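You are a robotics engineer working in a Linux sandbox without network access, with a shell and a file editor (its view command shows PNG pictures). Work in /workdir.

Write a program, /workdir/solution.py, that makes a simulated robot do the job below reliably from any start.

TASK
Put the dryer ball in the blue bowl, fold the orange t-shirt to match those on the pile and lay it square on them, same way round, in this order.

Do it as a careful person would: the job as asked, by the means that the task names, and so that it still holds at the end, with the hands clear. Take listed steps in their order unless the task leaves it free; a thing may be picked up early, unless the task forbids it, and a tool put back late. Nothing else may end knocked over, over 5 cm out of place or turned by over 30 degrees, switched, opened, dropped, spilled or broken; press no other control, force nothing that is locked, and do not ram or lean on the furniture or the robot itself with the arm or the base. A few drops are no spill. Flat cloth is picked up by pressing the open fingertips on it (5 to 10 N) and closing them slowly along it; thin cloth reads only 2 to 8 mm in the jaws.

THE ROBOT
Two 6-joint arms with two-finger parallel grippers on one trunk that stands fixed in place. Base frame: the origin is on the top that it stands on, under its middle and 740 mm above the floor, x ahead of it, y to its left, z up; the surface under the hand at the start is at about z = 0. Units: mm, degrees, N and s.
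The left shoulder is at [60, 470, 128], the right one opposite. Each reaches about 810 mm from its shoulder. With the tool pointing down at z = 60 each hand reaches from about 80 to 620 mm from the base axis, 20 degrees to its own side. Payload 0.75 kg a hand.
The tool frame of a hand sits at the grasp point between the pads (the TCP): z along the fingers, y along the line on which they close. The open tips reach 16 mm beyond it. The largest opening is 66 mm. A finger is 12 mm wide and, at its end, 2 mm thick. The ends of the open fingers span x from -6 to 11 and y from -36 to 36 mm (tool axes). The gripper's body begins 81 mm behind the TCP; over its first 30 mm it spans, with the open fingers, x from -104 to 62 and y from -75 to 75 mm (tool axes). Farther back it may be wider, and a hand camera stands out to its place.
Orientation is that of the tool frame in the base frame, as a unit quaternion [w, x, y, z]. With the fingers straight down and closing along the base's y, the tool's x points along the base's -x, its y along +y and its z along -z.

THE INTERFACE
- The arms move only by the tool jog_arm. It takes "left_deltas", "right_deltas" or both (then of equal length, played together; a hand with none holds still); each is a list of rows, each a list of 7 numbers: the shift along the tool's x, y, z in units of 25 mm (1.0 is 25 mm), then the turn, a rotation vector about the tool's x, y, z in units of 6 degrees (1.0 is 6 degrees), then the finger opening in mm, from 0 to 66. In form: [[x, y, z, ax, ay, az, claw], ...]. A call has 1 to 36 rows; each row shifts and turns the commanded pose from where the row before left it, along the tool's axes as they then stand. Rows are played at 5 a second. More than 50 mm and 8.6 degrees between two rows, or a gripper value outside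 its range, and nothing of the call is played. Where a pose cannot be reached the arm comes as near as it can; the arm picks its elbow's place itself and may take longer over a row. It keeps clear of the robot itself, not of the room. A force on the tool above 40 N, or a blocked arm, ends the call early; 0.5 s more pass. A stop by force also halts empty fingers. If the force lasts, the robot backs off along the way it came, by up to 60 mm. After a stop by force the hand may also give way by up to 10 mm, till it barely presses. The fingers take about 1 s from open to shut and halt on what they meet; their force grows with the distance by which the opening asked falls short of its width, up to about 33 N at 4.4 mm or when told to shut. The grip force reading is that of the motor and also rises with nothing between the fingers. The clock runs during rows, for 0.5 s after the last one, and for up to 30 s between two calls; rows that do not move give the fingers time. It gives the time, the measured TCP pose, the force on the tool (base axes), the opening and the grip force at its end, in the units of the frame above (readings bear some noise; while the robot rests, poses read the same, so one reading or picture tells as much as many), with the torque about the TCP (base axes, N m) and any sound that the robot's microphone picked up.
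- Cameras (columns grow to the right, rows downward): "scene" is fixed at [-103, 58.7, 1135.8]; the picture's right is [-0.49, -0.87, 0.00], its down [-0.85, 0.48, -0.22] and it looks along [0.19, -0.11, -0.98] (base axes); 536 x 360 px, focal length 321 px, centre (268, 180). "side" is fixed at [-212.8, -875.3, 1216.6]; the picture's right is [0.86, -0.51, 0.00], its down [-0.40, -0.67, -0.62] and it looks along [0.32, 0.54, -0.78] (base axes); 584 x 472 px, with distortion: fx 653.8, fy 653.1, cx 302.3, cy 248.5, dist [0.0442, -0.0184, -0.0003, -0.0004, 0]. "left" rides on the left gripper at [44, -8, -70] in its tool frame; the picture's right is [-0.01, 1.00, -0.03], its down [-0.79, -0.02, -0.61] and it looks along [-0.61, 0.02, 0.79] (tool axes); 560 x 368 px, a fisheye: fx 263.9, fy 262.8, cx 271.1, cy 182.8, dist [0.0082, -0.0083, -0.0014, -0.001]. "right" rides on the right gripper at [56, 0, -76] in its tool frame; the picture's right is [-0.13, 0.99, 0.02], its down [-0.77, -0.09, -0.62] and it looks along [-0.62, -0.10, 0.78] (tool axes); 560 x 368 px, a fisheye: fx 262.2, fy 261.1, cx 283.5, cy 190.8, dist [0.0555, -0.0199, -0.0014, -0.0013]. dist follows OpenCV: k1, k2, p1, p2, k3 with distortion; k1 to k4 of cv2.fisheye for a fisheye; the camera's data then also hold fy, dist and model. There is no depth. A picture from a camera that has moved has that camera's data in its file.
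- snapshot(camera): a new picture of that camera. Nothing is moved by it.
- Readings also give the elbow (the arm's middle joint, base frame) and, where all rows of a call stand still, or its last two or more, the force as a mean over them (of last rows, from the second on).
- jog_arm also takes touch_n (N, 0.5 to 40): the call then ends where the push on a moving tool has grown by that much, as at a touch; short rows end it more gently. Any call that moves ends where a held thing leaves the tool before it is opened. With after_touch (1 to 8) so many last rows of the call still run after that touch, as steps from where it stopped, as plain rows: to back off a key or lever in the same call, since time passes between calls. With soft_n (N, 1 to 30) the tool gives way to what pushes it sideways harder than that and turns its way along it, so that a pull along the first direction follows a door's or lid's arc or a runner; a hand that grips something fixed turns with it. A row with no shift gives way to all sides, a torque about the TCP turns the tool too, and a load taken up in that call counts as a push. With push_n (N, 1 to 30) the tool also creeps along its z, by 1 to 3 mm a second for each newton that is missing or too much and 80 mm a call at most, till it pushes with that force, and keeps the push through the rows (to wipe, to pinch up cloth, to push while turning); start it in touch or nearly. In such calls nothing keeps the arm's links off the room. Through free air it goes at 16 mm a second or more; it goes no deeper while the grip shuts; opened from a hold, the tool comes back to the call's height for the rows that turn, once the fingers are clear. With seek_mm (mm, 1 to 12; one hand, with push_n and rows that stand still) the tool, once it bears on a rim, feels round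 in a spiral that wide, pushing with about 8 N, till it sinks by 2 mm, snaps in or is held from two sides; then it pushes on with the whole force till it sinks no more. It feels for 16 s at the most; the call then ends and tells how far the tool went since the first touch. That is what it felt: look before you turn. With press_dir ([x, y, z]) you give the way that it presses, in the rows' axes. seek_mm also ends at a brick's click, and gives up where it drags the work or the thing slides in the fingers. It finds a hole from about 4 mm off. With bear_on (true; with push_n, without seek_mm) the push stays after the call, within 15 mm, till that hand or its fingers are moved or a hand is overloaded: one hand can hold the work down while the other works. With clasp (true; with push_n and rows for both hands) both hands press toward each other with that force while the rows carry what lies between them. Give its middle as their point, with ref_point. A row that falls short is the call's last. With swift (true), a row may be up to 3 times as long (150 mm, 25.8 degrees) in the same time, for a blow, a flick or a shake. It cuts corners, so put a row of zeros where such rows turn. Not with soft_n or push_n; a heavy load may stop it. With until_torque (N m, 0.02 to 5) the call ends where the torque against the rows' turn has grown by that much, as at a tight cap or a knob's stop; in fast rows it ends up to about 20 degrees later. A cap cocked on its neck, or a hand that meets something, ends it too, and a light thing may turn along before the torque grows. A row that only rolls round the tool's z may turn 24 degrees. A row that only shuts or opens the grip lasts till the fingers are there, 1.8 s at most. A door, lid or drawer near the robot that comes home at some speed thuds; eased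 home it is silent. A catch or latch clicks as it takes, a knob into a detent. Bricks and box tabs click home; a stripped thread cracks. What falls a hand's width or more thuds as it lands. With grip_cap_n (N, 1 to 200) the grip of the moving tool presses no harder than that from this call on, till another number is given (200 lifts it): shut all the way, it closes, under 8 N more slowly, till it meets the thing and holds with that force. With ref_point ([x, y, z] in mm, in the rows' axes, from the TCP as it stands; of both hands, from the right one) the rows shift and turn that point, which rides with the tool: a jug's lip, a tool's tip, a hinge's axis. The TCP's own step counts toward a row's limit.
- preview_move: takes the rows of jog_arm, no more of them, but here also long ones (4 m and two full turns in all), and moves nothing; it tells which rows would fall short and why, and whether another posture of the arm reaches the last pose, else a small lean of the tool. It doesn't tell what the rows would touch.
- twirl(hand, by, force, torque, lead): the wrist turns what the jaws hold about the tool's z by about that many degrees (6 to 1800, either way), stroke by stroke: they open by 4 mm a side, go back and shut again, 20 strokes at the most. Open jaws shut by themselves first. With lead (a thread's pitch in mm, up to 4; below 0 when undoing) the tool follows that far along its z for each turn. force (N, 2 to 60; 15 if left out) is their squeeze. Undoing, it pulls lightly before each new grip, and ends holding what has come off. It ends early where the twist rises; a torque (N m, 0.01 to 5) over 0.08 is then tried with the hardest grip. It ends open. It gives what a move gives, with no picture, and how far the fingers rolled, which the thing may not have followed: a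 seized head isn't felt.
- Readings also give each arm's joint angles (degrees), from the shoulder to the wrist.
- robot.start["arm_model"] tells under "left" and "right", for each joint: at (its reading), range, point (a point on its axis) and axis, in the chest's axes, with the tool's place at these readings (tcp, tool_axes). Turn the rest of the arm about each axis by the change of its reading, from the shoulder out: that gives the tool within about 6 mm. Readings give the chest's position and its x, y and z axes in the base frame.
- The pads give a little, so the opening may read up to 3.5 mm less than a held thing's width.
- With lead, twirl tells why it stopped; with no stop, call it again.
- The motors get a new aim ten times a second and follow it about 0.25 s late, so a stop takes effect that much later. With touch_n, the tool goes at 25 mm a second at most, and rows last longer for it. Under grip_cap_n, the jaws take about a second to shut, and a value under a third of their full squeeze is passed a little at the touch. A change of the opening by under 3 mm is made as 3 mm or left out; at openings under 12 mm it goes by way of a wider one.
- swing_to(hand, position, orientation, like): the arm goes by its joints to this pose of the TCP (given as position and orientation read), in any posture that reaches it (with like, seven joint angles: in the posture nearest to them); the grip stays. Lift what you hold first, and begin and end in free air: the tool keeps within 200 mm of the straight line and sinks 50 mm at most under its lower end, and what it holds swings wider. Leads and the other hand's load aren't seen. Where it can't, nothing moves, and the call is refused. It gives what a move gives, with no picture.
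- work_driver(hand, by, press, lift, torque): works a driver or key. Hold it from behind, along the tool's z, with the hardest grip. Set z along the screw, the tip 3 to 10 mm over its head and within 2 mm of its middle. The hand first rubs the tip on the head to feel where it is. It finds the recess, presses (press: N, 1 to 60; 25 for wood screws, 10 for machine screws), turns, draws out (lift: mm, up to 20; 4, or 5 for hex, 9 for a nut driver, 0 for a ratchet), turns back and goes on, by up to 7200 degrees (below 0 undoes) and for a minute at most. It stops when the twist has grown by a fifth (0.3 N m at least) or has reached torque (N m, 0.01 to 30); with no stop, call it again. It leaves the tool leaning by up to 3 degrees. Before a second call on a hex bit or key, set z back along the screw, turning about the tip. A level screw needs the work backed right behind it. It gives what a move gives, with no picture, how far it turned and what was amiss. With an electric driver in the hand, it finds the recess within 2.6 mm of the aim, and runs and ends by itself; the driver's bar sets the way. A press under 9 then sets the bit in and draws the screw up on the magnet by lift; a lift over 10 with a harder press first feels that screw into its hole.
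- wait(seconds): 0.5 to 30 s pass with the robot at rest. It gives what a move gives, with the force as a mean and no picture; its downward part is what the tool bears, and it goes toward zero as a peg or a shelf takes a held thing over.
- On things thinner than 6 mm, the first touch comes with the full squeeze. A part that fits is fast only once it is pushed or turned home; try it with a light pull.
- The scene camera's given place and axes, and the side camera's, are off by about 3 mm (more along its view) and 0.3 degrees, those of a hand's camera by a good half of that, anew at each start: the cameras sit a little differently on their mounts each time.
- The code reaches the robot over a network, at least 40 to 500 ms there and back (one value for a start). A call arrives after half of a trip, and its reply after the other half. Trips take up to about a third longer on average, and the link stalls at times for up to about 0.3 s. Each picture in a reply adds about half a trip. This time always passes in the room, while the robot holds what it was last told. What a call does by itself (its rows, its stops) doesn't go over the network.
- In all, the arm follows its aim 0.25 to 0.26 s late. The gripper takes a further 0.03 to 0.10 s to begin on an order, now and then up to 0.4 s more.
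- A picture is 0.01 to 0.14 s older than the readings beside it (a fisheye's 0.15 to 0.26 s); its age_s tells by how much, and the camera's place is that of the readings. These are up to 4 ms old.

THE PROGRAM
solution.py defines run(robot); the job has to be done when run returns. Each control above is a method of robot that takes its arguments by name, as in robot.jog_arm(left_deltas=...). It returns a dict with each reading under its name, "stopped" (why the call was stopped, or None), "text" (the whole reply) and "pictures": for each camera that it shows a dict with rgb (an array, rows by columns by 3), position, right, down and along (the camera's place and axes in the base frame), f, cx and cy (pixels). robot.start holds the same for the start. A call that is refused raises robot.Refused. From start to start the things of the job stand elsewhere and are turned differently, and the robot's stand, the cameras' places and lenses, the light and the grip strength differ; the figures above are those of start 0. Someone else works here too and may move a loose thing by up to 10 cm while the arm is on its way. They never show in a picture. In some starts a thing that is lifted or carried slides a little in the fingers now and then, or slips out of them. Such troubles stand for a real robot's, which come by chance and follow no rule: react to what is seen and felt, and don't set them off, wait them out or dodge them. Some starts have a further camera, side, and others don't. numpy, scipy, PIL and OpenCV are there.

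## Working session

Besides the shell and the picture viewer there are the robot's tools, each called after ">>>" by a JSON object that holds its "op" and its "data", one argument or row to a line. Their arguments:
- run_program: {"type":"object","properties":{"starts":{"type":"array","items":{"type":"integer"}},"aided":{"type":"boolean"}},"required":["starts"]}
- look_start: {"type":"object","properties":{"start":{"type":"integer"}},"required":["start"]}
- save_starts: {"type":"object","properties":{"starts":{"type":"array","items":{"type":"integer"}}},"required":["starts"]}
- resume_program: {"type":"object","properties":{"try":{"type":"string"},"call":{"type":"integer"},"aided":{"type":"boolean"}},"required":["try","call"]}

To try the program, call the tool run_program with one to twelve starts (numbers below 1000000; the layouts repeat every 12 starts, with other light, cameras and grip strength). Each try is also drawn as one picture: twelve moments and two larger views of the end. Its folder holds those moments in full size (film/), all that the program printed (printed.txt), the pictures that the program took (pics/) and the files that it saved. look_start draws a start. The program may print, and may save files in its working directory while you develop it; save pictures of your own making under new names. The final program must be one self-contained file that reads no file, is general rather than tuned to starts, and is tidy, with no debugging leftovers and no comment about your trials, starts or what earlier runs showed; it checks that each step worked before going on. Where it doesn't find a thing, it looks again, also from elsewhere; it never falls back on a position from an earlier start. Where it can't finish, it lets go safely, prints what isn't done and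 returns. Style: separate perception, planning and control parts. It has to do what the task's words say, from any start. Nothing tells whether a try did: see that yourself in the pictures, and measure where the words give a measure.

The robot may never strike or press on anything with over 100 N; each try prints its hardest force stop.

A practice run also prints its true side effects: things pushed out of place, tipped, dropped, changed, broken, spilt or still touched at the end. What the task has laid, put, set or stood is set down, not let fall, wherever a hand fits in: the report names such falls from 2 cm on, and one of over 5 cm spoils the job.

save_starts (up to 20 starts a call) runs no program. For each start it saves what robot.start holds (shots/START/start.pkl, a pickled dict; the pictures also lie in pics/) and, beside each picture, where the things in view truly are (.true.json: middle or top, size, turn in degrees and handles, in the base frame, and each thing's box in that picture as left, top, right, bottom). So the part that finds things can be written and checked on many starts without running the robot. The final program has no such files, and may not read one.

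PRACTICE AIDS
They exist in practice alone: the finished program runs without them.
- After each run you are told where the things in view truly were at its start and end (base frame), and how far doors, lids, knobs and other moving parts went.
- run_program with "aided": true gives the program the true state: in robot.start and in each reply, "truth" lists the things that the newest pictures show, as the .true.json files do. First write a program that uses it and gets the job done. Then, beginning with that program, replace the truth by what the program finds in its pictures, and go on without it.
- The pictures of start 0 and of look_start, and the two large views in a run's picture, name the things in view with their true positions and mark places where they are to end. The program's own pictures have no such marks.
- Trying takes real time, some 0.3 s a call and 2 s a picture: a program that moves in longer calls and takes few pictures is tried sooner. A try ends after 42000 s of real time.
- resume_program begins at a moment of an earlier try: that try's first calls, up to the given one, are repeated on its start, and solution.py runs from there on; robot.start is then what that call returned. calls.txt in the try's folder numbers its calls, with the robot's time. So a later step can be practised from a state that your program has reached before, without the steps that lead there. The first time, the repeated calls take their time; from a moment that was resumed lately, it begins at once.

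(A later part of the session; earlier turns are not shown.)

View /workdir/v/a.png

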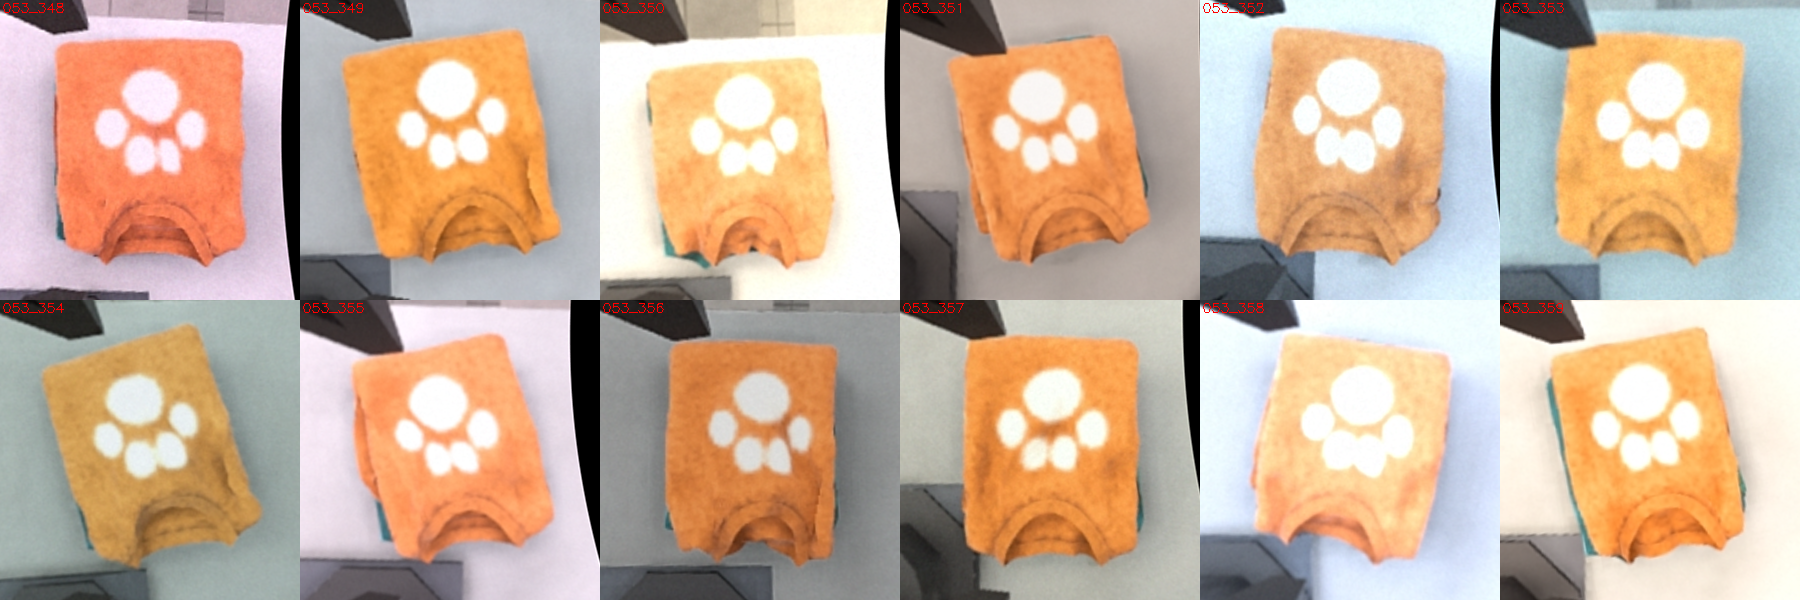

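```bash
cd /workdir; ls; wc -l src/*.py; cat mk mkf; grep -n "across + 2\|across" src/3_*.py | head -40
```

```text
exp.py
mk
mkf
pics
runs
shots
solution.py
src
start0
tools
v
   209 src/1_geometry.py
   431 src/2_perception.py
   508 src/3_planning.py
   252 src/4_control.py
   402 src/5_task.py
   118 src/x_base.py
    76 src/x_debug.py
    90 src/x_exp.py
  2086 total
#!/bin/sh
cd /workdir; cat src/[1-5]_*.py src/x_debug.py exp.py > solution.py; python tools/lint.py solution.py; date
#!/bin/sh
cd /workdir; cat src/[1-5]_*.py > solution.py; python tools/lint.py solution.py; date
85:    """Up, across and down again; in front of the trunk, and without winding the wrist up."""
125:        """The free stretch across the table, as its lowest and highest y, at a distance ahead."""
202:    along, across = frame.to_local(shirt.outline.points).T
205:        edge = (side * across[np.abs(along) < 8]).max()
254:        side = SIDE[hand] * np.sign(hem.across[1])
255:        corner = Frame(find_corner(shirt, hem, side * hem.across - hem.along).origin, hem.angle)
337:    corner = find_corner(shirt, frame, side * frame.across - 0.35 * frame.along)
361:    along, across = frame.to_local(shirt.outline.points).T
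363:        out = (side * across[np.abs(along + strip.length / 2 - 30) < 10]).max() - 21
364:        held = frame.point(along[np.abs(side * across - out) < 7].min() + HEM_GRIP + deeper, side * out)
377:    for hand, across in taut(grips, collar, 2).items():
379:        paths[hand] = [Waypoint(collar.point(-HEM_GRIP - HEM_SHORT - back, across + 2, z),
391:        hand: [Waypoint(held.point(-back * hang, across, up * hang),
394:        for hand, across in taut(grips, held, 20).items()})
```

```bash
cd /workdir; cat src/5_task.py
```

```text
# ======================================================================================
# The job
# ======================================================================================

LOOKOUTS = [(290, 330), (120, 200), (300, 60), (300, -360), (120, -200), (300, -60)]
BALL_GRIP, FULL_GRIP = 14, 200
BESIDE_BOWL = np.array([85.0, -40.0])
# Measuring raises ValueError where the cloth lacks the edge that a step looks for.
TROUBLES = (Setback, ValueError)


class Job:
    """The steps of the job; each one looks first and checks its result."""

    def __init__(self, robot):
        self.rig = Rig(robot)
        self.arms = self.rig.arms
        self.room = self.shirt = self.body = None
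        self.pile_home = self.top_shirt = None
        self.handling = Handling({}, {})

    def attempt(self, name, step, tries):
        try:
            self.persist(step, tries)
        except TROUBLES as trouble:
            print(f"Not done: {name} ({trouble}).")
            return False
        return True

    def persist(self, step, tries):
        """Try a step till it works. After each setback the hands set down what they hold."""
        for remaining in reversed(range(tries)):
            try:
                return step()
            except TROUBLES:
                self.free_hands()
                if not remaining:
                    raise

    def free_hands(self):
        for _ in range(3):
            holds = {hand: arm.goal for hand, arm in self.arms.items() if arm.holds}
            with_ball = [hand for hand in holds if self.arms[hand].width > 35]
            with suppress(*TROUBLES):
                if with_ball:
                    self.move_ball_to(with_ball[0], self.room.free_spot(Shirt([self.rig.picture("scene")])))
                elif holds:
                    self.lay(laying_back(self.handling, holds))
                return self.rig.park()
            self.rig.swing_aside()

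    # ---- looking ---------------------------------------------------------------------

    def search(self, finder, name, side, colour=None):
        """Find a thing in the scene picture, else from above with the hands.

        They look where its colour was glimpsed, or else all over the table, one side first.
        """
        self.rig.park()
        picture = self.rig.picture("scene")
        found = finder(picture)
        for lookout in sorted(LOOKOUTS, key=lambda spot: -side * spot[1]):
            if found is not None:
                break
            spot = colour and glimpse(picture, colour, PILE_TOP)
            spot = lookout if spot is None else spot
            hand = nearest_hand(spot)
            self.rig.travel({other: viewpoint(hand, spot) if other == hand else parked(other)
                             for other in HANDS})
            picture = self.rig.picture(hand)
            found = finder(picture)
        self.rig.park()
        if found is None:
            raise Setback(f"{name} was not found")
        return found

    def locate_pile(self):
        return self.search(find_pile, "the pile", 1, teal)

    def locate_stacked_shirt(self):
        return box_around(self.look_at_shirt(STACK_LEVEL).mask, self.room.pile.frame.angle)

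    def locate_parcel(self):
        parcel = box_around(self.look_at_shirt(PARCEL_LEVEL).mask, self.body.frame.angle)
        if not (190 < parcel.length < 270 and 150 < parcel.width < 220):
            raise Setback("the folded t-shirt does not have the size of those on the pile")
        return parcel

    def locate_ball(self, expected=None):
        return self.search(lambda picture: find_ball(picture, expected), "the dryer ball", 1)

    def look_at_shirt(self, z=CLOTH_LEVEL):
        """The shirt in the scene picture, filled in by the hand cameras where it is hidden."""
        self.rig.park()
        pictures = [self.rig.picture("scene")]
        shirt = Shirt(pictures, z)
        for lookout in LOOKOUTS:
            if shirt.area > 8000 and (len(shirt.cut_off) < 40 or len(pictures) > 2):
                self.shirt = shirt
                return shirt
            spot = np.median(shirt.cut_off, axis=0) if len(shirt.cut_off) >= 40 else lookout
            hand = nearest_hand(spot)
            self.rig.travel({hand: viewpoint(hand, np.clip(spot, (170, -400), (330, 400)))})
            pictures.append(self.rig.picture(hand, shirt.outline, z, spread=5.0))
            self.rig.park()
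            shirt = Shirt(pictures, z)
        raise Setback("the orange t-shirt was not found")

    def survey(self):
        pile = self.locate_pile()
        bowl = self.search(find_bowl, "the blue bowl", -1, deep_blue)
        self.room = Room(self.search(find_front_edge, "the table's edge", -1), bowl, pile)

    def get_bearings(self):
        self.rig.swing_aside()
        self.survey()
        self.pile_home = self.room.pile.frame
        spot = self.room.free_spot(self.look_at_shirt(), self.locate_ball())
        for hand in HANDS:
            self.rig.feel_table(hand, spot, tool(reach_bearing(hand, spot)))
            self.rig.park()

    # ---- the ball --------------------------------------------------------------------

    def ball_is_home(self):
        return self.search(ball_in_bowl, "the blue bowl", -1, deep_blue)

    def put_ball_in_bowl(self):
        if self.ball_is_home():
            return
        self.survey()
        bowl, shirt = self.room.bowl, self.look_at_shirt()
        hand = nearest_hand(bowl.centre)
        correction = self.sight_bowl(hand, bowl)
        ball = self.locate_ball()
        nearest = nearest_hand(ball.centre)
        if hand != nearest and reach(hand, ball.centre) > 540:
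            spot = self.room.free_spot(shirt)
            self.pick_ball(nearest, ball)
            self.move_ball_to(nearest, spot)
            ball = self.locate_ball(spot)
        self.pick_ball(hand, ball)
        self.carry_ball(hand, bowl.centre + BESIDE_BOWL)
        bowl = find_bowl(self.rig.picture("scene")) or bowl
        self.move_ball_to(hand, bowl.centre + correction)
        if not self.ball_is_home():
            raise Setback("the dryer ball did not end up in the bowl")

    def sight_bowl(self, hand, bowl):
        """How far to aim off the bowl in the scene picture: half way to where the hand sees it."""
        yaw = reach_bearing(hand, bowl.centre)
        above = at_height(bowl.centre - 40 * heading(yaw), 85)
        self.rig.travel({hand: Waypoint(above, tool(yaw), WIDE_OPEN)})
        offset = (find_bowl(self.rig.picture(hand)) or bowl).centre - bowl.centre
        self.rig.park()
        return offset / 2 if np.linalg.norm(offset) < 35 else np.zeros(2)

    def pick_ball(self, hand, ball):
        arm = self.arms[hand]
        for _ in range(4):
            turn = ball_turn(hand, ball, self.shirt, self.room)
            self.rig.travel({hand: Waypoint(at_height(ball.centre, 72), turn, WIDE_OPEN)}, 95)
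            ball = find_ball(self.rig.picture(hand), ball.centre)
            if ball is None:
                raise Setback("the dryer ball is no longer where it was")
            if np.linalg.norm(ball.centre - arm.tip[:2]) < 20:
                break
        spot = ball.centre - arm.lag
        self.rig.move({hand: [Waypoint(at_height(spot, 62), speed=50),
                              Waypoint(at_height(spot, ball.radius - 16), speed=70)]})
        self.rig.move({hand: [Waypoint(opening=0.0)] * 2}, grip_cap_n=BALL_GRIP)
        if arm.width < 40:
            raise Setback("the fingers missed the dryer ball")

    def carry_ball(self, hand, spot):
        goal = Waypoint(at_height(spot, 70), tool(reach_bearing(hand, spot)), speed=130)
        self.rig.travel({hand: goal}, 100)
        if self.arms[hand].width < 35:
            raise Setback("the dryer ball slipped out")

    def move_ball_to(self, hand, spot):
        arm = self.arms[hand]
        self.carry_ball(hand, spot)
        self.rig.press({hand: at_height(spot, 13)}, force=8.0)
        if arm.tip[2] > 36:
            raise Setback("the dryer ball met something on its way down")
        self.rig.move({hand: [Waypoint(opening=WIDE_OPEN)] * 2}, grip_cap_n=FULL_GRIP)
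        self.rig.move({hand: [Waypoint(arm.goal.tip + 60 * UP, speed=80)]})

    # ---- handling cloth --------------------------------------------------------------

    def take(self, plan, z=CLOTH_LEVEL, spread=2.5):
        """Look at the shirt, plan a handling and pinch the cloth for it; after a miss, farther in."""
        for effort in range(5):
            shirt = self.look_at_shirt(min(z, PARCEL_LEVEL))
            self.handling = handling = plan(shirt, min(6 * effort, 15))
            self.rig.travel({hand: grip[0]._replace(tip=grip[0].tip + (z + 36) * UP)
                             for hand, grip in handling.grips.items()})
            if has_moved(self.rig.picture("scene"), orange, min(z, PARCEL_LEVEL), shirt.mask):
                self.follow_shirt()
                continue
            for hand in handling.grips:
                self.rig.picture(hand, shirt.outline, z, spread)
            with suppress(Setback):
                self.rig.pinch(handling.grips, 9.0)
                if all(self.arms[hand].holds for hand in handling.grips):
                    return handling
            self.rig.let_go(handling.grips)
        raise Setback("the fingers did not catch the cloth")

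    def follow_shirt(self):
        """The shirt has moved: shift the frame of its body along with it."""
        if self.body:
            before, after = Frame(self.shirt.middle, 0), Frame(self.look_at_shirt().middle, 0)
            self.body = self.body._replace(frame=self.body.frame.carried(before, after))

    def carry(self, paths):
        self.rig.move(paths)
        if not all(self.arms[hand].holds for hand in paths):
            raise Slip("the cloth slipped out of the fingers")
        return {hand: path[-1] for hand, path in paths.items()}

    def lay(self, paths):
        self.rig.move(paths)
        self.rig.let_go(paths)

    def handle(self, plan, *sight):
        self.lay(self.take(plan, *sight).paths)

    # ---- folding ---------------------------------------------------------------------

    def spread_shirt(self):
        """Bring the shirt to lie flat and face down, with its hem toward the robot."""
        self.make_room()
        for _ in range(7):
            shirt = self.look_at_shirt()
            self.body = body = fit_body(shirt.outline)
            if body is None or body.match < 0.6:
                self.handle(lambda *cloth: stretching(*cloth, self.room), 20, 8)
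            elif not lies_spread(shirt, body):
                self.handle(lambda *cloth: spreading(*cloth, self.body, self.room))
            else:
                self.rig.stroke(flattening(body))
                self.body = fit_body(self.look_at_shirt().outline) or body
                return
        raise Setback("the t-shirt could not be spread out")

    def fold_side(self, hand):
        for _ in range(5):
            shirt = self.look_at_shirt()
            if shirt.half_width(self.body.frame, 320, SIDE[hand]) > 135:
                self.handle(lambda *cloth: sleeve_fold(*cloth, self.body, hand, self.room))
            elif flares(shirt, self.body, SIDE[hand]):
                self.handle(lambda *cloth: corner_fold(*cloth, self.body, hand, self.room), 5, 4)
            else:
                return
        raise Setback(f"the t-shirt's {hand} side did not stay folded")

    def fold_sides(self):
        for hand in HANDS:
            self.fold_side(hand)

    def clear_hem(self):
        """Draw the strip ahead till the fingers fit between its hem and the trunk."""
        for _ in range(4):
            shirt = self.look_at_shirt()
            grips = drawing_in(shirt, 0, self.body, self.rig.fits).grips
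            if all(self.rig.fits(hand, grip[0]) for hand, grip in grips.items()):
                return
            strip = box_around(shirt.mask, self.body.frame.angle)
            self.rig.stroke(shifting(strip, strip.frame.moved(12), 2 * CLOTH_LEVEL))
            self.follow_shirt()
        raise Setback("the t-shirt's hem lies too close to the trunk")

    def fold_in_half(self):
        """Lay the hem over toward the collar, which is looked for while the hem is held up."""
        if box_around(self.look_at_shirt().mask, self.body.frame.angle).length > 300:
            self.clear_hem()
            handling = self.take(lambda *cloth: drawing_in(*cloth, self.body, self.rig.fits), 6, 4)
            frame = self.shirt.centre_line(self.body.frame, 40, 330)
            self.carry(handling.paths)
            pictures = [self.rig.picture(camera) for camera in ("scene", *HANDS)]
            self.lay(half_fold(handling.grips, frame.moved(*Shirt(pictures).far_end(frame))))
        self.locate_parcel()

    # ---- the pile --------------------------------------------------------------------

    def track_pile(self):
        """Look how far the pile is from home. Once covered, it has moved as the shirt on top has."""
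        if self.top_shirt is None:
            pile = self.locate_pile()
        else:
            pile, before, self.top_shirt = self.room.pile, self.top_shirt, self.locate_stacked_shirt()
            pile = pile._replace(frame=pile.frame.carried(before.frame, self.top_shirt.frame))
        self.room = self.room.with_pile(pile)
        return self.pile_home.to_local(pile.frame.origin)[1]

    def slide_pile(self, shift, goal):
        first, *rest = sliding(self.room.pile, shift, goal)
        self.rig.travel({"left": first}, 130)
        self.rig.feel_table("left", first.tip, first.turn)
        self.rig.move({"left": [first, *rest]})
        self.rig.travel({"left": parked("left")}, 140)

    def make_room(self):
        self.survey()
        distance = self.room.slide_for_room()
        if distance:
            shift = self.track_pile()
            self.slide_pile(shift, shift + distance)
            self.track_pile()

    def bring_pile_in_reach(self, parcel, hang):
        """Gives how far beyond its place on the pile the hands can then take the parcel."""
        reaches = self.arms["right"].command_for
        for least in (24, 16, 8, 0):
            shift = self.track_pile()
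            beyond = reach_beyond(self.room.pile, parcel, hang, reaches)
            if beyond >= least:
                return min(beyond, 34)
            goal = slide_for_reach(self.room.pile, shift, parcel, hang, reaches)
            parcel = self.locate_parcel()
            place = making_way(parcel, hang, self.room.with_pile(slid(self.room.pile, shift, goal)))
            if np.linalg.norm(place.origin - parcel.frame.origin) > 15:
                self.rig.stroke(shifting(parcel, place, PARCEL_LEVEL))
                self.rig.park()
            self.slide_pile(shift, goal)
        raise Setback("the pile could not be brought within reach")

    def put_pile_back(self):
        for tolerance in (18, 18, 25, 35):
            shift = self.track_pile()
            if abs(shift) < tolerance:
                return
            self.slide_pile(shift, 0)
        raise Setback("the pile did not slide back")

    def lift_parcel(self, parcel, hang, inset):
        """Lift the parcel and give the hands' holds.

        If its lower half stays behind, or the pile is moved meanwhile, lay it back and give None.
        """
        pile = teal(from_above(self.rig.picture("scene"), PILE_TOP)[0])
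        handling = self.take(lambda cloth, deeper: lifting(cloth, deeper + inset, parcel, hang),
                             PARCEL_LEVEL, 4)
        parcel = box_around(self.shirt.mask, parcel.frame.angle)
        holds = self.carry(handling.paths)
        picture = self.rig.picture("scene")
        whole = Shirt([picture], PARCEL_LEVEL).far_end(parcel.frame)[0] < parcel.length / 2 - 12
        if whole and not has_moved(picture, teal, PILE_TOP, pile):
            return holds
        self.lay(laying_back(handling, holds))
        return None

    def stack(self):
        for inset in (0, 8, 16):
            parcel = self.locate_parcel()
            hang = parcel.length - HEM_SHORT - 19 - inset
            beyond = self.bring_pile_in_reach(parcel, hang)
            holds = self.lift_parcel(parcel, hang, inset)
            if holds:
                break
        else:
            raise Setback("the folded t-shirt could not be lifted whole")
        holds = self.carry(stacking(holds, parcel, hang, self.room.pile, beyond))
        self.rig.let_go(HANDS)
        with suppress(Setback):
            self.rig.stroke(smoothing(holds))
        parcel = self.persist(self.locate_stacked_shirt, 2)
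        if self.room.pile.distance(parcel.frame.origin) > -30:
            raise Setback("the t-shirt did not stay on the pile")
        self.top_shirt = parcel

    def square_up(self):
        """Shift the folded shirt if it lies off the pile's middle, and check how it lies."""
        pile = self.room.pile
        for _ in range(3):
            if self.top_shirt.mismatch(self.top_shirt._replace(frame=pile.frame)) < 15:
                break
            self.rig.stroke(shifting(self.top_shirt, pile.frame, STACK_LEVEL))
            self.top_shirt = self.locate_stacked_shirt()
        if not shows_front(self.shirt, self.top_shirt):
            raise Setback("the folded t-shirt does not lie the same way round as the others")
        if self.top_shirt.mismatch(pile.grown(PILE_RIM)) > 25:
            raise Setback("the folded t-shirt's edges do not match the pile's")


def run(robot):
    job = Job(robot)
    steps = [("finding the things on the table", job.get_bearings, 2),
             ("putting the dryer ball in the blue bowl", job.put_ball_in_bowl, 5),
             ("spreading the t-shirt out", job.spread_shirt, 2),
             ("folding the t-shirt's sides in", job.fold_sides, 3),
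             ("folding the t-shirt in half", job.fold_in_half, 3),
             ("laying the t-shirt on the pile", job.stack, 3),
             ("squaring the t-shirt up on the pile", job.square_up, 1)]
    while steps and job.attempt(*steps[0]):
        del steps[0]
    for name, _, _ in steps[1:]:
        print(f"Not done: {name}.")
    if job.pile_home:
        job.attempt("leaving the pile in its place", job.put_pile_back, 2)
```

```bash
cd /workdir; cat src/3_planning.py
```

```text
# ======================================================================================
# Planning
# ======================================================================================

WIDE_OPEN = 66.0
TRAVEL_HEIGHT = 110.0
SLIDE_RADIUS = 300.0
HEM_LINE = TRUNK_RADIUS + 27
HEM_GRIP, HEM_SHORT, SIDE_GRIP = 25.0, 48.0, 46.0
# How far the hanging parcel swings on to the left when it is carried to the pile.
SWING = 18.0

Waypoint = namedtuple("Waypoint", "tip turn opening speed", defaults=(None, None, None, 220.0))
# For each hand, the waypoints on which its fingers close along a surface, and those that follow.
Handling = namedtuple("Handling", "grips paths")

# Half of a spread t-shirt's outline, from the middle of its hem to the middle of its neck.
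SHIRT_SHAPE = np.array([(0, 0), (0, 168), (70, 168), (265, 160), (268, 195), (352, 225), (405, 140),
                        (420, 60), (408, 0)], float)
# Outer points of the gripper's body, in tool axes from the fingertips.
GRIPPER_BODY = np.array([(-104, 0, -97), (-50, 0, -97), (0, 75, -97), (0, -75, -97), (62, 0, -97)], float)


def nearest_hand(point):
    return min(HANDS, key=lambda hand: reach(hand, point))


def yaw_closing_along(hand, point, direction, roll=0.0):
    """Of the two yaws that close the fingers along a bearing, the one nearer to a wrist roll."""
    wanted = reach_bearing(hand, point) + roll
    return wanted + wrapped(direction - 90 - wanted, 180)


def clears_trunk(hand, tip, turn, opening):
    """Whether fingertips, gripper and forearm keep clear of the trunk, which thins upward."""
    fingertips = tip + turn.apply([(0, side * opening / 2, 0) for side in (1, -1)])
    forearm = np.linspace(*Posture(hand, tip, turn).pivots[2:4], 12)
    return all(np.linalg.norm(points[:, :2], axis=1).min() > least for points, least in (
        (fingertips, TRUNK_RADIUS + 20), (tip + turn.apply(GRIPPER_BODY), TRUNK_RADIUS), (forearm, 40)))


def standing_turn(hand, spot, closing, least_lean=0, opening=36.0):
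    """A turn with both fingertips on the table, closing as nearly along a bearing as reach allows."""
    def awkwardness(option):
        side, skew, lean = option
        return abs(skew) + 0.7 * lean + 0.03 * abs(wrapped(closing + side - reach_bearing(hand, spot)))

    sides = [side for side in (90, -90) if not least_lean or heading(closing + side)[1] * SIDE[hand] < 0]
    tip = at_height(spot, 0)
    beyond = tip + at_height(12 * heading(reach_bearing(hand, spot)), 0)
    for side, skew, lean in sorted(product(sides, range(-60, 61, 5), range(least_lean, 43, 2)),
                                   key=awkwardness):
        turn = tool(closing + side + skew, lean, closing + side + skew)
        if Posture(hand, beyond, turn).feasible() and clears_trunk(hand, tip, turn, opening):
            return turn
    raise Setback(f"the {hand} hand cannot stand at {np.round(spot[:2])}")


def share_out(things, places):
    """Give one of two things to each hand, so that the arms do not cross."""
    def effort(hands):
        return sum(reach(hand, place) ** 2 for hand, place in zip(hands, places))
    return dict(zip(min((HANDS, HANDS[::-1]), key=effort), things))


def parked(hand):
    tip = SHOULDER[hand] + [280, 30 * SIDE[hand], 70]
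    return Waypoint(tip, tool(reach_bearing(hand, tip)))


def viewpoint(hand, point):
    """A high pose from which the hand's camera looks down on a point, clear of the fingers."""
    outward = reach_bearing(hand, point)
    point = point + max(190 - reach(hand, point), 0) * heading(outward)
    yaw = 90 * round((outward + 120 * SIDE[hand]) / 90)
    turn = tool(yaw, 20, yaw + 180)
    for height in range(470, 290, -20):
        tip = at_height(point + 18 * heading(yaw), height) + turn.apply([-50.0, 0.0, 88.0])
        if Posture(hand, tip, turn).stretch < 580:
            break
    return Waypoint(tip, turn, WIDE_OPEN)


def route(hand, start, goal, height=TRAVEL_HEIGHT):
    """Up, across and down again; in front of the trunk, and without winding the wrist up."""
    first, last = (at_height(end.tip, max(end.tip[2], height)) for end in (start, goal))
    middle = (first + last) / 2
    if first[1] * last[1] < 0:
        middle[0] = max(middle[0], 170)
    roll = np.mean([wrapped(yaw_of(end.turn) - reach_bearing(hand, end.tip)) for end in (start, goal)])
    return [Waypoint(first, speed=goal.speed),
            Waypoint(middle, tool(reach_bearing(hand, middle) + roll), goal.opening, goal.speed),
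            goal._replace(tip=last), goal._replace(speed=min(goal.speed, 170))]


class Room:
    """The free room on the table."""

    def __init__(self, edge, bowl, pile):
        self.edge, self.bowl, self.pile = edge, bowl, pile
        self.things = [bowl, pile.grown(PILE_RIM), Round(np.zeros(2), TRUNK_RADIUS), *ARM_FEET]

    def with_pile(self, pile):
        return Room(self.edge, self.bowl, pile)

    def clearance(self, points, *others):
        """The distance to the nearest thing that stands on the table; negative inside it."""
        return np.min([thing.distance(points) for thing in (*self.things, *others)], axis=0)

    def has_finger_room(self, tip, outward):
        """Whether an open finger, which spreads outward toward the hand, can come down at a point."""
        return self.bowl.distance(tip) > 10 and self.pile.distance(tip + 14 * heading(outward)) > PILE_RIM + 17

    def overhang(self, points):
        return self.edge.to_local(points)[..., 0]

    def free_spot(self, *others):
        """A bare spot that both hands reach."""
        free = np.minimum.reduce([self.clearance(GRID, *others), -self.overhang(GRID) - 20, GRID[..., 0] - 60])
        stretch = np.maximum(*(reach(hand, GRID) for hand in HANDS))
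        merit = np.minimum(free, 65) - 0.02 * stretch - 0.4 * np.maximum(stretch - 570, 0)
        return GRID[np.unravel_index(np.argmax(merit), merit.shape)]

    def lane(self, x):
        """The free stretch across the table, as its lowest and highest y, at a distance ahead."""
        ys = np.arange(-300.0, 301.0, 4.0)
        points = level_points(x + np.arange(-50, 51, 25), ys, 0)[..., :2]
        free = ys[largest(self.clearance(points).min(axis=0) > 10)]
        return free[0], free[-1]

    def crowding(self, place):
        """How badly a shirt that is spread along a frame, and a hand at its left corner, are hemmed in."""
        half = np.concatenate([np.linspace(a, b, 5) for a, b in zip(SHIRT_SHAPE[1:], SHIRT_SHAPE[2:])])
        shape = place.to_world(np.concatenate([half, half * [1, -1], np.linspace((25, 180), (70, 180), 10)]))
        return np.sum(np.maximum(24 - self.clearance(shape), 0) ** 2)

    def folding_place(self):
        """Where the spread shirt fits best: a frame from its hem, by the trunk, to its neck."""
        def cost(place):
            return (self.crowding(place) + 3 * (place.angle - self.edge.angle / 2) ** 2
                    + 0.15 * place.origin[1] ** 2 + 0.3 * max(place.point(290, 0)[1], 0) ** 2)

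        # Off the middle, a corner of the folded hem lies before the trunk and needs room for a finger.
        places = (Frame((HEM_LINE + 0.7 * max(abs(y - 4) - 14, 0), y), angle)
                  for y in range(-40, 61, 4) for angle in range(-7, 8))
        return min(places, key=cost)

    def slide_for_room(self):
        """How far the pile has to slide aside, so that the shirt can be spread."""
        def cost(distance):
            room = self.with_pile(slid(self.pile, 0, distance))
            if distance and room.pile.distance(ARM_FEET[0].corners()).min() < 10:
                return np.inf
            return room.crowding(room.folding_place()) + 1500 * (distance > 0) + 3 * distance

        return min(takewhile(lambda distance: cost(distance) < np.inf, range(0, 161, 10)), key=cost)


def ball_turn(hand, ball, shirt, room):
    """A turn for taking the ball that leaves both fingers room beside it."""
    outward = reach_bearing(hand, ball.centre)
    rolls = np.arange(-90, 91, 5)
    fingers = np.array([Frame(ball.centre, outward + roll).to_world(list(product((-15, 15), (-50, 50))))
                        for roll in rolls])
    merits = np.minimum(room.clearance(fingers, shirt).min(axis=1), 20) - 0.05 * np.abs(rolls)
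    yaw = outward + rolls[np.argmax(merits)]
    # The hand leans away from the pile and from its own arm's foot where they are near.
    toward_pile = np.sign(heading(yaw) @ (room.pile.frame.origin - ball.centre))
    turn = (swung(np.interp(reach(hand, ball.centre), (120, 200), (-20, 0)), outward)
            * tool(yaw, toward_pile * np.interp(room.pile.distance(ball.centre), (35, 60), (10, 0)), yaw))
    if clears_trunk(hand, at_height(ball.centre - 10 * unit(ball.centre), 0), turn, WIDE_OPEN):
        return turn
    return standing_turn(hand, ball.centre, yaw + 90, opening=WIDE_OPEN)


def face_grip(spot, turn, opening):
    """Both fingers gather the cloth toward a spot."""
    return [Waypoint(at_height(spot, 0), turn, width) for width in np.linspace(opening, 0, 5)]


def edge_grip(held, outward, span, turn):
    """One finger stays on the cloth; the other comes from beyond its edge and sweeps that up."""
    return [Waypoint(at_height(held[:2] + width / 2 * heading(outward), 0), turn, width)
            for width in np.linspace(min(span, WIDE_OPEN), 0, 5)]


def plough_grip(held, inward, span, yaw, thickness):
    """One finger pins several layers down; the other, kept lower, ploughs their edge up to it."""
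    opening = min(np.hypot(span, thickness), WIDE_OPEN)
    least_tilt = np.degrees(np.arcsin(thickness / opening))
    grip = []
    for share in np.linspace(0, 1, 9):
        width, tilt = opening * (1 - share), least_tilt + (23 - least_tilt) * share
        back, up = heading(tilt) * width / 2
        tip = at_height(held + (min(20 * share, 5) - back) * heading(inward), up)
        grip.append(Waypoint(tip, tool(yaw, tilt, inward), width))
    return grip


def side_grips(shirt, frame, thickness):
    """Grips on both sides of the parcel, abreast of a frame, as deep as the hands have room for."""
    along, across = frame.to_local(shirt.outline.points).T
    grips = {}
    for hand, side in SIDE.items():
        edge = (side * across[np.abs(along) < 8]).max()
        grips[hand] = plough_grip(frame.to_world((0, side * SIDE_GRIP)), frame.angle - 90 * side,
                                  max(edge + 4 - SIDE_GRIP, 30), frame.angle, thickness)
    return grips


def taut(grips, frame, pull):
    """How far to the left of a frame each hand must be to pull the cloth between the grips taut."""
    return {hand: frame.to_local(grip[-1].tip)[1] + pull * SIDE[hand] for hand, grip in grips.items()}


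def rolled(hand, ahead, roll, lean):
    """A hand that points inward from its side of a bearing, rolled over about its fingers."""
    return tool(ahead - roll * SIDE[hand], lean, ahead - 90 * SIDE[hand])


def fullest_roll(hand, tip, ahead, lean):
    """How far the wrist lets such a hand roll over."""
    rolls = (roll for roll in range(90, 189, 2)
             if 0 < SIDE[hand] * Posture(hand, tip, rolled(hand, ahead, roll, lean)).roll < 164)
    return max(rolls, default=90)


def stretching(shirt, deeper, room):
    """Hold a heap up by its sleeves, then draw it on to the table toward the robot."""
    cuffs = find_sleeves(shirt.outline)
    centre = np.mean([cuff.origin for cuff in cuffs], axis=0)
    low, high = room.lane(150)
    middle = np.clip((max(low, room.lane(340)[0]) + min(high, room.lane(340)[1])) / 2, -60, 60)
    grips, paths = {}, {}
    for hand, cuff in share_out(cuffs, [cuff.origin for cuff in cuffs]).items():
        spot = cuff.to_world((-28 - deeper, 0))
        yaw = yaw_closing_along(hand, spot, cuff.angle + 90, -50)
        grips[hand] = face_grip(spot, tool(yaw), 50.0)
        wide = middle + (215 - deeper) * SIDE[hand]
        end = np.clip(wide, low + 25, high - 25)
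        turn = tool(yaw + np.clip(wrapped(-90 - yaw), -35, 35), 20, -70 * SIDE[hand])
        paths[hand] = [Waypoint(at_height(centre + 1.2 * (spot - centre), 150))]
        paths[hand] += [Waypoint(np.array(tip, float), turn) for tip in (
            (330, wide, 340), (440, wide, 320), (380, wide, 180), (230, (wide + end) / 2, 105),
            (160, end, 65), (150, end, 15))]
    return Handling(grips, paths)


def spreading(shirt, deeper, body, room):
    """Lift the shirt by its hem, let it down beyond the table's edge and draw it in over that."""
    hem, place = (fit_body(shirt.outline) or body).frame, room.folding_place()
    grips, paths = {}, {}
    for hand in HANDS:
        side = SIDE[hand] * np.sign(hem.across[1])
        corner = Frame(find_corner(shirt, hem, side * hem.across - hem.along).origin, hem.angle)
        held, outward = corner.point(15 + deeper, -(16 + deeper) * side), hem.angle + 145 * side
        yaw = outward + 90 * side
        grips[hand] = edge_grip(held, outward, shirt.extent(held, outward) + 8, tool(yaw, 10, yaw))
    half = np.linalg.norm(grips["left"][-1].tip - grips["right"][-1].tip) / 2
    brink = -room.overhang(place.origin)
    stations = ((brink - 90, 470, 0), (brink + 30, 455, 0), (brink + 30, 250, 0), (brink - 40, 95, 10),
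                (80, 55, 20), (16 + deeper, 30, 20), (8 + deeper, 11, 20))
    for hand, grip in grips.items():
        inward = place.angle - 90 * SIDE[hand]
        paths[hand] = [Waypoint(grip[-1].tip + at_height(60 * hem.along, 200))]
        paths[hand] += [Waypoint(place.point(along, half * SIDE[hand], z),
                                 swung(lean, place.angle) * tool(inward, 18, inward))
                        for along, z, lean in stations]
    return Handling(grips, paths)


def flattening(body):
    """Strokes outward along the hem, which take the ridges out of the shirt's back."""
    frame, strokes = body.frame, {}
    for hand, side in SIDE.items():
        inward = frame.angle - 90 * side
        strokes[hand] = [Waypoint(frame.point(along, side * (body.width / 2 - inset), CLOTH_LEVEL),
                                  swung(10, frame.angle) * tool(inward, 20, inward), 0.0, 40)
                         for along, inset in ((24, 36), (21, 15))]
    return strokes


def laying_back(handling, holds):
    """Retrace a handling from where the hands have got to, unless the cloth is already down."""
    if any(hand not in handling.paths or hold.tip[2] < 50 for hand, hold in holds.items()):
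        return {hand: [hold] for hand, hold in holds.items()}
    reached = np.argmin(sum(np.linalg.norm([step.tip - hold.tip for step in handling.paths[hand]], axis=1)
                            for hand, hold in holds.items()))
    paths = {}
    for hand in holds:
        taken = handling.grips[hand][-1]
        paths[hand] = [*handling.paths[hand][reached::-1], taken._replace(tip=taken.tip + 14 * UP, speed=100)]
    return paths


def arch(start, end, rise, first_turn, last_turn):
    """The path on which an edge of cloth is turned over."""
    spin = (last_turn * first_turn.inv()).as_rotvec()
    path = []
    for angle in range(30, 181, 30):
        cos, sin = heading(angle)
        tip = start + (end - start) * (1 - cos) / 2 + rise * np.linalg.norm(end - start) / 2 * sin * UP
        turn = Rotation.from_rotvec(np.clip((angle - 30) / 130, 0, 1) * spin) * first_turn
        path.append(Waypoint(tip, turn, speed=130))
    return path


def sleeve_fold(shirt, deeper, body, hand, room):
    """Lay a hand's sleeve over the back, and with it the upper part of that side."""
    frame, side = body.frame, SIDE[hand]
    spots = GRID[CELL * ndimage.distance_transform_edt(shirt.mask) >= 22 + deeper]
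    along, out = (frame.to_local(spots) * [1, side]).T
    skews, merits = (0, 15, 30, 45), []
    for skew in skews:
        outward = heading(frame.angle + side * (90 - skew))
        fits = (room.overhang(spots + (34 + deeper) * outward) < -16) & np.all(
            [room.clearance(spots + (distance + deeper) * outward) > 19 for distance in (0, 28, 53)], axis=0)
        merits.append(np.where(fits, out - ((along - 335) / 12) ** 2 - 0.3 * skew, -np.inf))
    row, best = np.unravel_index(np.argmax(merits), np.shape(merits))
    held, skew = at_height(spots[best], 4), side * skews[row]
    outward = frame.angle + 90 * side
    doubled = np.interp(out[best] + shirt.extent(held, outward) - body.width / 2, (35, 65), (1, 0))
    ahead = 12 * doubled + (8 * (1 - doubled) if hand == HANDS[1] else 0)
    end = frame.point(along[best] + ahead, side * (room.pile.width - 2 - 12 * doubled - out[best]), 22)
    first_turn = tool(frame.angle - skew, -6 * doubled, outward - skew)
    last_turn = tool(frame.angle + skew, 25, outward)
    return Handling({hand: edge_grip(held, outward - skew, 36 + deeper, first_turn)},
                    {hand: arch(held, end, 0.85, first_turn, last_turn)})


def corner_fold(shirt, deeper, body, hand, room):
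    """Lay over the corner of the hem that a folded sleeve has left outside.

    Where the pile or the bowl leaves the outer finger no room, the grip moves up the side.
    """
    frame, side = body.frame, SIDE[hand]
    corner = find_corner(shirt, frame, side * frame.across - 0.35 * frame.along)
    for shift in range(0, 81, 4):
        skew = max(22 - shift, 0)
        held = corner.point(-26 - deeper, 0) + at_height(shift * heading(corner.angle - 135 * side), 0)
        outward = corner.angle - (44 - skew) * side
        span = shirt.extent(held, outward) + 13
        if room.has_finger_room(held[:2] + span * heading(outward), outward):
            break
    else:
        raise Setback(f"there is no room beside the t-shirt's {hand} corner")
    grip = edge_grip(held, outward, span, tool(outward - 90 * side))
    out = room.pile.width - 4 + 5 * side + 0.7 * deeper - body.width / 2
    end = frame.point(18 + 0.7 * deeper + shift, side * out, 17)
    for back in range(0, 70, 5):
        turn = tool(frame.angle - skew * side, 35, frame.angle + side * (90 + back))
        if clears_trunk(hand, end - [12, 0, 0], turn, 24):
            break
    return Handling({hand: grip}, {hand: arch(held + 4 * UP, end, 1.15, grip[0].turn, turn)})


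def drawing_in(shirt, deeper, body, fits):
    """Lift the strip's hem so high that its collar comes in from beyond the table's edge."""
    strip = box_around(shirt.mask, body.frame.angle)
    frame, grips = strip.frame, {}
    along, across = frame.to_local(shirt.outline.points).T
    for hand, side in SIDE.items():
        out = (side * across[np.abs(along + strip.length / 2 - 30) < 10]).max() - 21
        held = frame.point(along[np.abs(side * across - out) < 7].min() + HEM_GRIP + deeper, side * out)
        for skew in (20, 30, 40):
            outward, yaw = frame.angle + side * (180 - skew), frame.angle + side * (90 - skew)
            grips[hand] = edge_grip(held, outward, shirt.extent(held, outward) + 8, tool(yaw, 14, yaw + 180))
            if fits(hand, grips[hand][0]):
                break
    return Handling(grips, {hand: [Waypoint(grip[-1].tip + at_height(15 * frame.along, 205), speed=130)]
                            for hand, grip in grips.items()})


def half_fold(grips, collar):
    """Lay the lifted hem over to just short of a frame at the collar's end."""
    paths = {}
    for hand, across in taut(grips, collar, 2).items():
        upright = tool(collar.angle + 80 * SIDE[hand], 14, collar.angle - 90 * SIDE[hand])
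        paths[hand] = [Waypoint(collar.point(-HEM_GRIP - HEM_SHORT - back, across + 2, z),
                                swung(lean, collar.angle + 180) * upright, speed=120)
                       for back, z, lean in ((185, 172, 5), (92, 155, 20), (25, 104, 35), (0, 30, 40))]
    return paths


def lifting(shirt, deeper, parcel, hang):
    """Lift the parcel, which lies face down, near its collar end till it stands on its fold."""
    parcel = box_around(shirt.mask, parcel.frame.angle)
    held = parcel.frame.moved(hang - parcel.length / 2)
    grips = side_grips(shirt, held, 9 + deeper / 6)
    return Handling(grips, {
        hand: [Waypoint(held.point(-back * hang, across, up * hang),
                        rolled(hand, held.angle, roll, lean), speed=140)
               for back, up, roll, lean in ((0.2, 0.55, 45, 45), (0.7, 1, 85, 55))]
        for hand, across in taut(grips, held, 20).items()})


def fold_place(pile, parcel):
    """A frame on the pile where the parcel's fold is aimed at."""
    return pile.frame.moved(parcel.length / 2 + 3, 3)


def laying_on(fold, hand, hang, beyond):
    """The path on which a hanging parcel is let down beyond the place for its fold and drawn back.

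    The hands roll right over, which tautens the collar, and come down last, so that it is not tucked under.
    """
    end = fold.point(9 - hang, 0, PILE_TOP + 24)
    lean = np.interp(reach(hand, end), (100, 250), (0, 38))
    last_roll = fullest_roll(hand, end, fold.angle, lean)

    def turn(back):
        roll = np.interp(back, (0.3, 0.9), (min(146, last_roll), last_roll))
        return rolled(hand, fold.angle, roll, 55 + back * (lean - 55))

    path = [Waypoint(fold.point(beyond - 90, -SWING, PILE_TOP + hang + 30), turn(0), speed=100)]
    for back, up in ((0, 1.06), (0.3, 0.76), (0.66, 0.44), (0.88, 0.31)):
        tip = fold.point(beyond - back * hang, -SWING * (1 - back), PILE_TOP + 4 + up * hang)
        path.append(Waypoint(tip, turn(back), speed=110))
    # A stretched arm sags as it draws back.
    above = fold.point(15 - hang, 0, PILE_TOP + np.interp(reach(hand, fold.origin), (400, 700), (50, 63)))
    return path + [Waypoint(above, turn(1), speed=60), Waypoint(end, turn(1), speed=50)]


def stacking(holds, parcel, hang, pile, beyond):
    """Carry the lifted parcel over to the pile and lay it down face up."""
    fold, paths = fold_place(pile, parcel), {}
    half = np.linalg.norm(holds["left"].tip - holds["right"].tip) / 2
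    for hand, hold in holds.items():
        paths[hand] = [hold._replace(tip=at_height(hold.tip, PILE_TOP + hang + 30)),
                       *laying_on(fold.moved(0, half * SIDE[hand]), hand, hang, beyond)]
    return paths


def smoothing(holds):
    """Strokes outward from between where the hands let go, which take the slack out of the collar."""
    left, right = (holds[hand].tip for hand in HANDS)
    frame = Frame((left + right) / 2, bearing(left - right) - 90)
    # The stretched right arm keeps its hold best, so its stroke ends where the cloth is to stay.
    ends = {"left": [(0, 45), (0, 75)], "right": [(0, -47), (3, -68)]}
    return {hand: [Waypoint(frame.point(*end, STACK_LEVEL - 4), hold.turn, 0.0, 40) for end in ends[hand]]
            for hand, hold in holds.items()}


def shifting(parcel, place, z):
    """Strokes on two opposite corners of the parcel, which shift it to a place."""
    strokes, diagonal = {}, parcel.frame.angle + 43
    for hand, side in SIDE.items():
        start, end = (frame.point(58 * side, 54 * side, z - 4) for frame in (parcel.frame, place))
        turn = tool(yaw_closing_along(hand, start, diagonal, -30), -15 * side, diagonal)
        strokes[hand] = [Waypoint(tip, turn, 0.0, 40) for tip in (start, end + 8 * unit(end - start))]
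    return strokes


def slid(pile, first, last):
    """The pile after it has slid from one distance to another along its track.

    The track leads straight to the left of the pile's own place, and in a curve to its right.
    """
    def on_track(distance):
        arm = Frame((-SLIDE_RADIUS, 0), np.degrees(min(distance, 0) / SLIDE_RADIUS))
        return Frame(arm.point(SLIDE_RADIUS, max(distance, 0)), arm.angle)

    start, end = on_track(first), on_track(last)
    return pile._replace(frame=Frame(pile.frame.to_world(start.to_local(end.origin)),
                                     pile.frame.angle + end.angle - start.angle))


def reach_beyond(pile, parcel, hang, reaches):
    """How far beyond its place on the pile the right hand can take the parcel."""
    fold = fold_place(pile, parcel).moved(0, -55)
    return next((beyond for beyond in range(40, -1, -2)
                 if all(reaches(step.tip + [4, 4, 0], step.turn)
                        for step in laying_on(fold, "right", hang, beyond)[:3])), -1)


def slide_for_reach(pile, distance, parcel, hang, reaches):
    """Where on its track the right hand reaches the pile with ease."""
    for goal in np.arange(distance, -181, -5):
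        if reach_beyond(slid(pile, distance, goal), parcel, hang, reaches) >= 36:
            return goal - 13
    raise Setback("the pile is too far from the right hand")


def making_way(parcel, hang, room):
    """A place for the parcel that leaves the hands room on both its sides."""
    left, right = room.clearance([parcel.frame.point(hang - parcel.length / 2, side * parcel.width / 2)
                                  for side in (1, -1)])
    return parcel.frame.moved(0, -np.clip(min(70 - left, (right - left) / 2), 0, 80))


def sliding(pile, first, last):
    """The path on which the left hand's open fingertips slide the pile by its lowest shirt.

    Close to the arm's foot the hand tips outward, and its fingers stand closer to stay level.
    """
    side = np.sign(last - first)
    push = [(third / 3, -2 * third, 12, 50) for third in range(4)]
    for tipping in range(1, 40, 2):
        path = []
        for share, gap, z, speed in ((0, 42, 45, 220), (0, 24, 12, 70), *push, (1, 35, 20, 90)):
            frame = slid(pile, first, first + share * (last - first)).frame
            ahead = frame.angle + 90 * side
            path.append(Waypoint(frame.point(22, -side * (pile.width / 2 + 9 + gap), z),
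                                 swung(-tipping, frame.angle) * tool(ahead, 28, ahead),
                                 min(WIDE_OPEN, 400 / tipping), speed))
        if all(reach("left", Posture("left", step.tip, step.turn).pivots[3]) > 200 for step in path):
            break
    return path
```

```bash
cd /workdir; sed -i 's/- back, across + 2, z)/- back, across + 1, z)/' src/3_planning.py; grep -n "back, across + 1" src/3_planning.py; cat exp.py | head -60; ./mk; python /tmp/t/pl.py > /tmp/t/pl.out; grep -c 'FAIL\|WRAP' /tmp/t/pl.out; cd tools; python /tmp/t/smoke.py | grep -c FAIL
```

```text
379:        paths[hand] = [Waypoint(collar.point(-HEM_GRIP - HEM_SHORT - back, across + 1, z),
def prof(name,sh,F,levels):
    log('PROF',name,*[f"{sh.extent(F.point(a,0),F.angle+90):.0f}+{sh.extent(F.point(a,0),F.angle-90):.0f}" for a in levels])
def final(j):
    rig=j.rig; pile=j.room.pile; rig.park(); rig.picture('side')
    rig.travel({'left':viewpoint('left',np.clip(pile.frame.origin,0,(330,400)))}); rig.picture('left'); log('TOPVIEW',len(PICS['left'])); f=j.locate_stacked_shirt()
    prof(f'final L{f.length:.0f} W{f.width:.0f} a{f.frame.angle-pile.frame.angle:.0f} {np.int_(pile.frame.to_local(f.frame.origin))}',j.shirt,pile.frame,())
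after(None,'drawing_in',lambda r,sh,d,b,f:prof('strip',sh,b.frame,(25,200,340)))
after(Job,'locate_parcel',lambda r,j:prof(f'parcel L{r.length:.0f} W{r.width:.0f}',j.shirt,r.frame,()))
def go(robot):
    real_run(robot); final(JOB[0])
after(Job,'locate_stacked_shirt',lambda f,j:log(f'STACKED L{f.length:.0f} W{f.width:.0f} a{f.frame.angle-j.room.pile.frame.angle:.0f} {np.int_(j.room.pile.frame.to_local(f.frame.origin))}'))
unused ['START']
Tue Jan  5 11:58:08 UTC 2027
0
0
```

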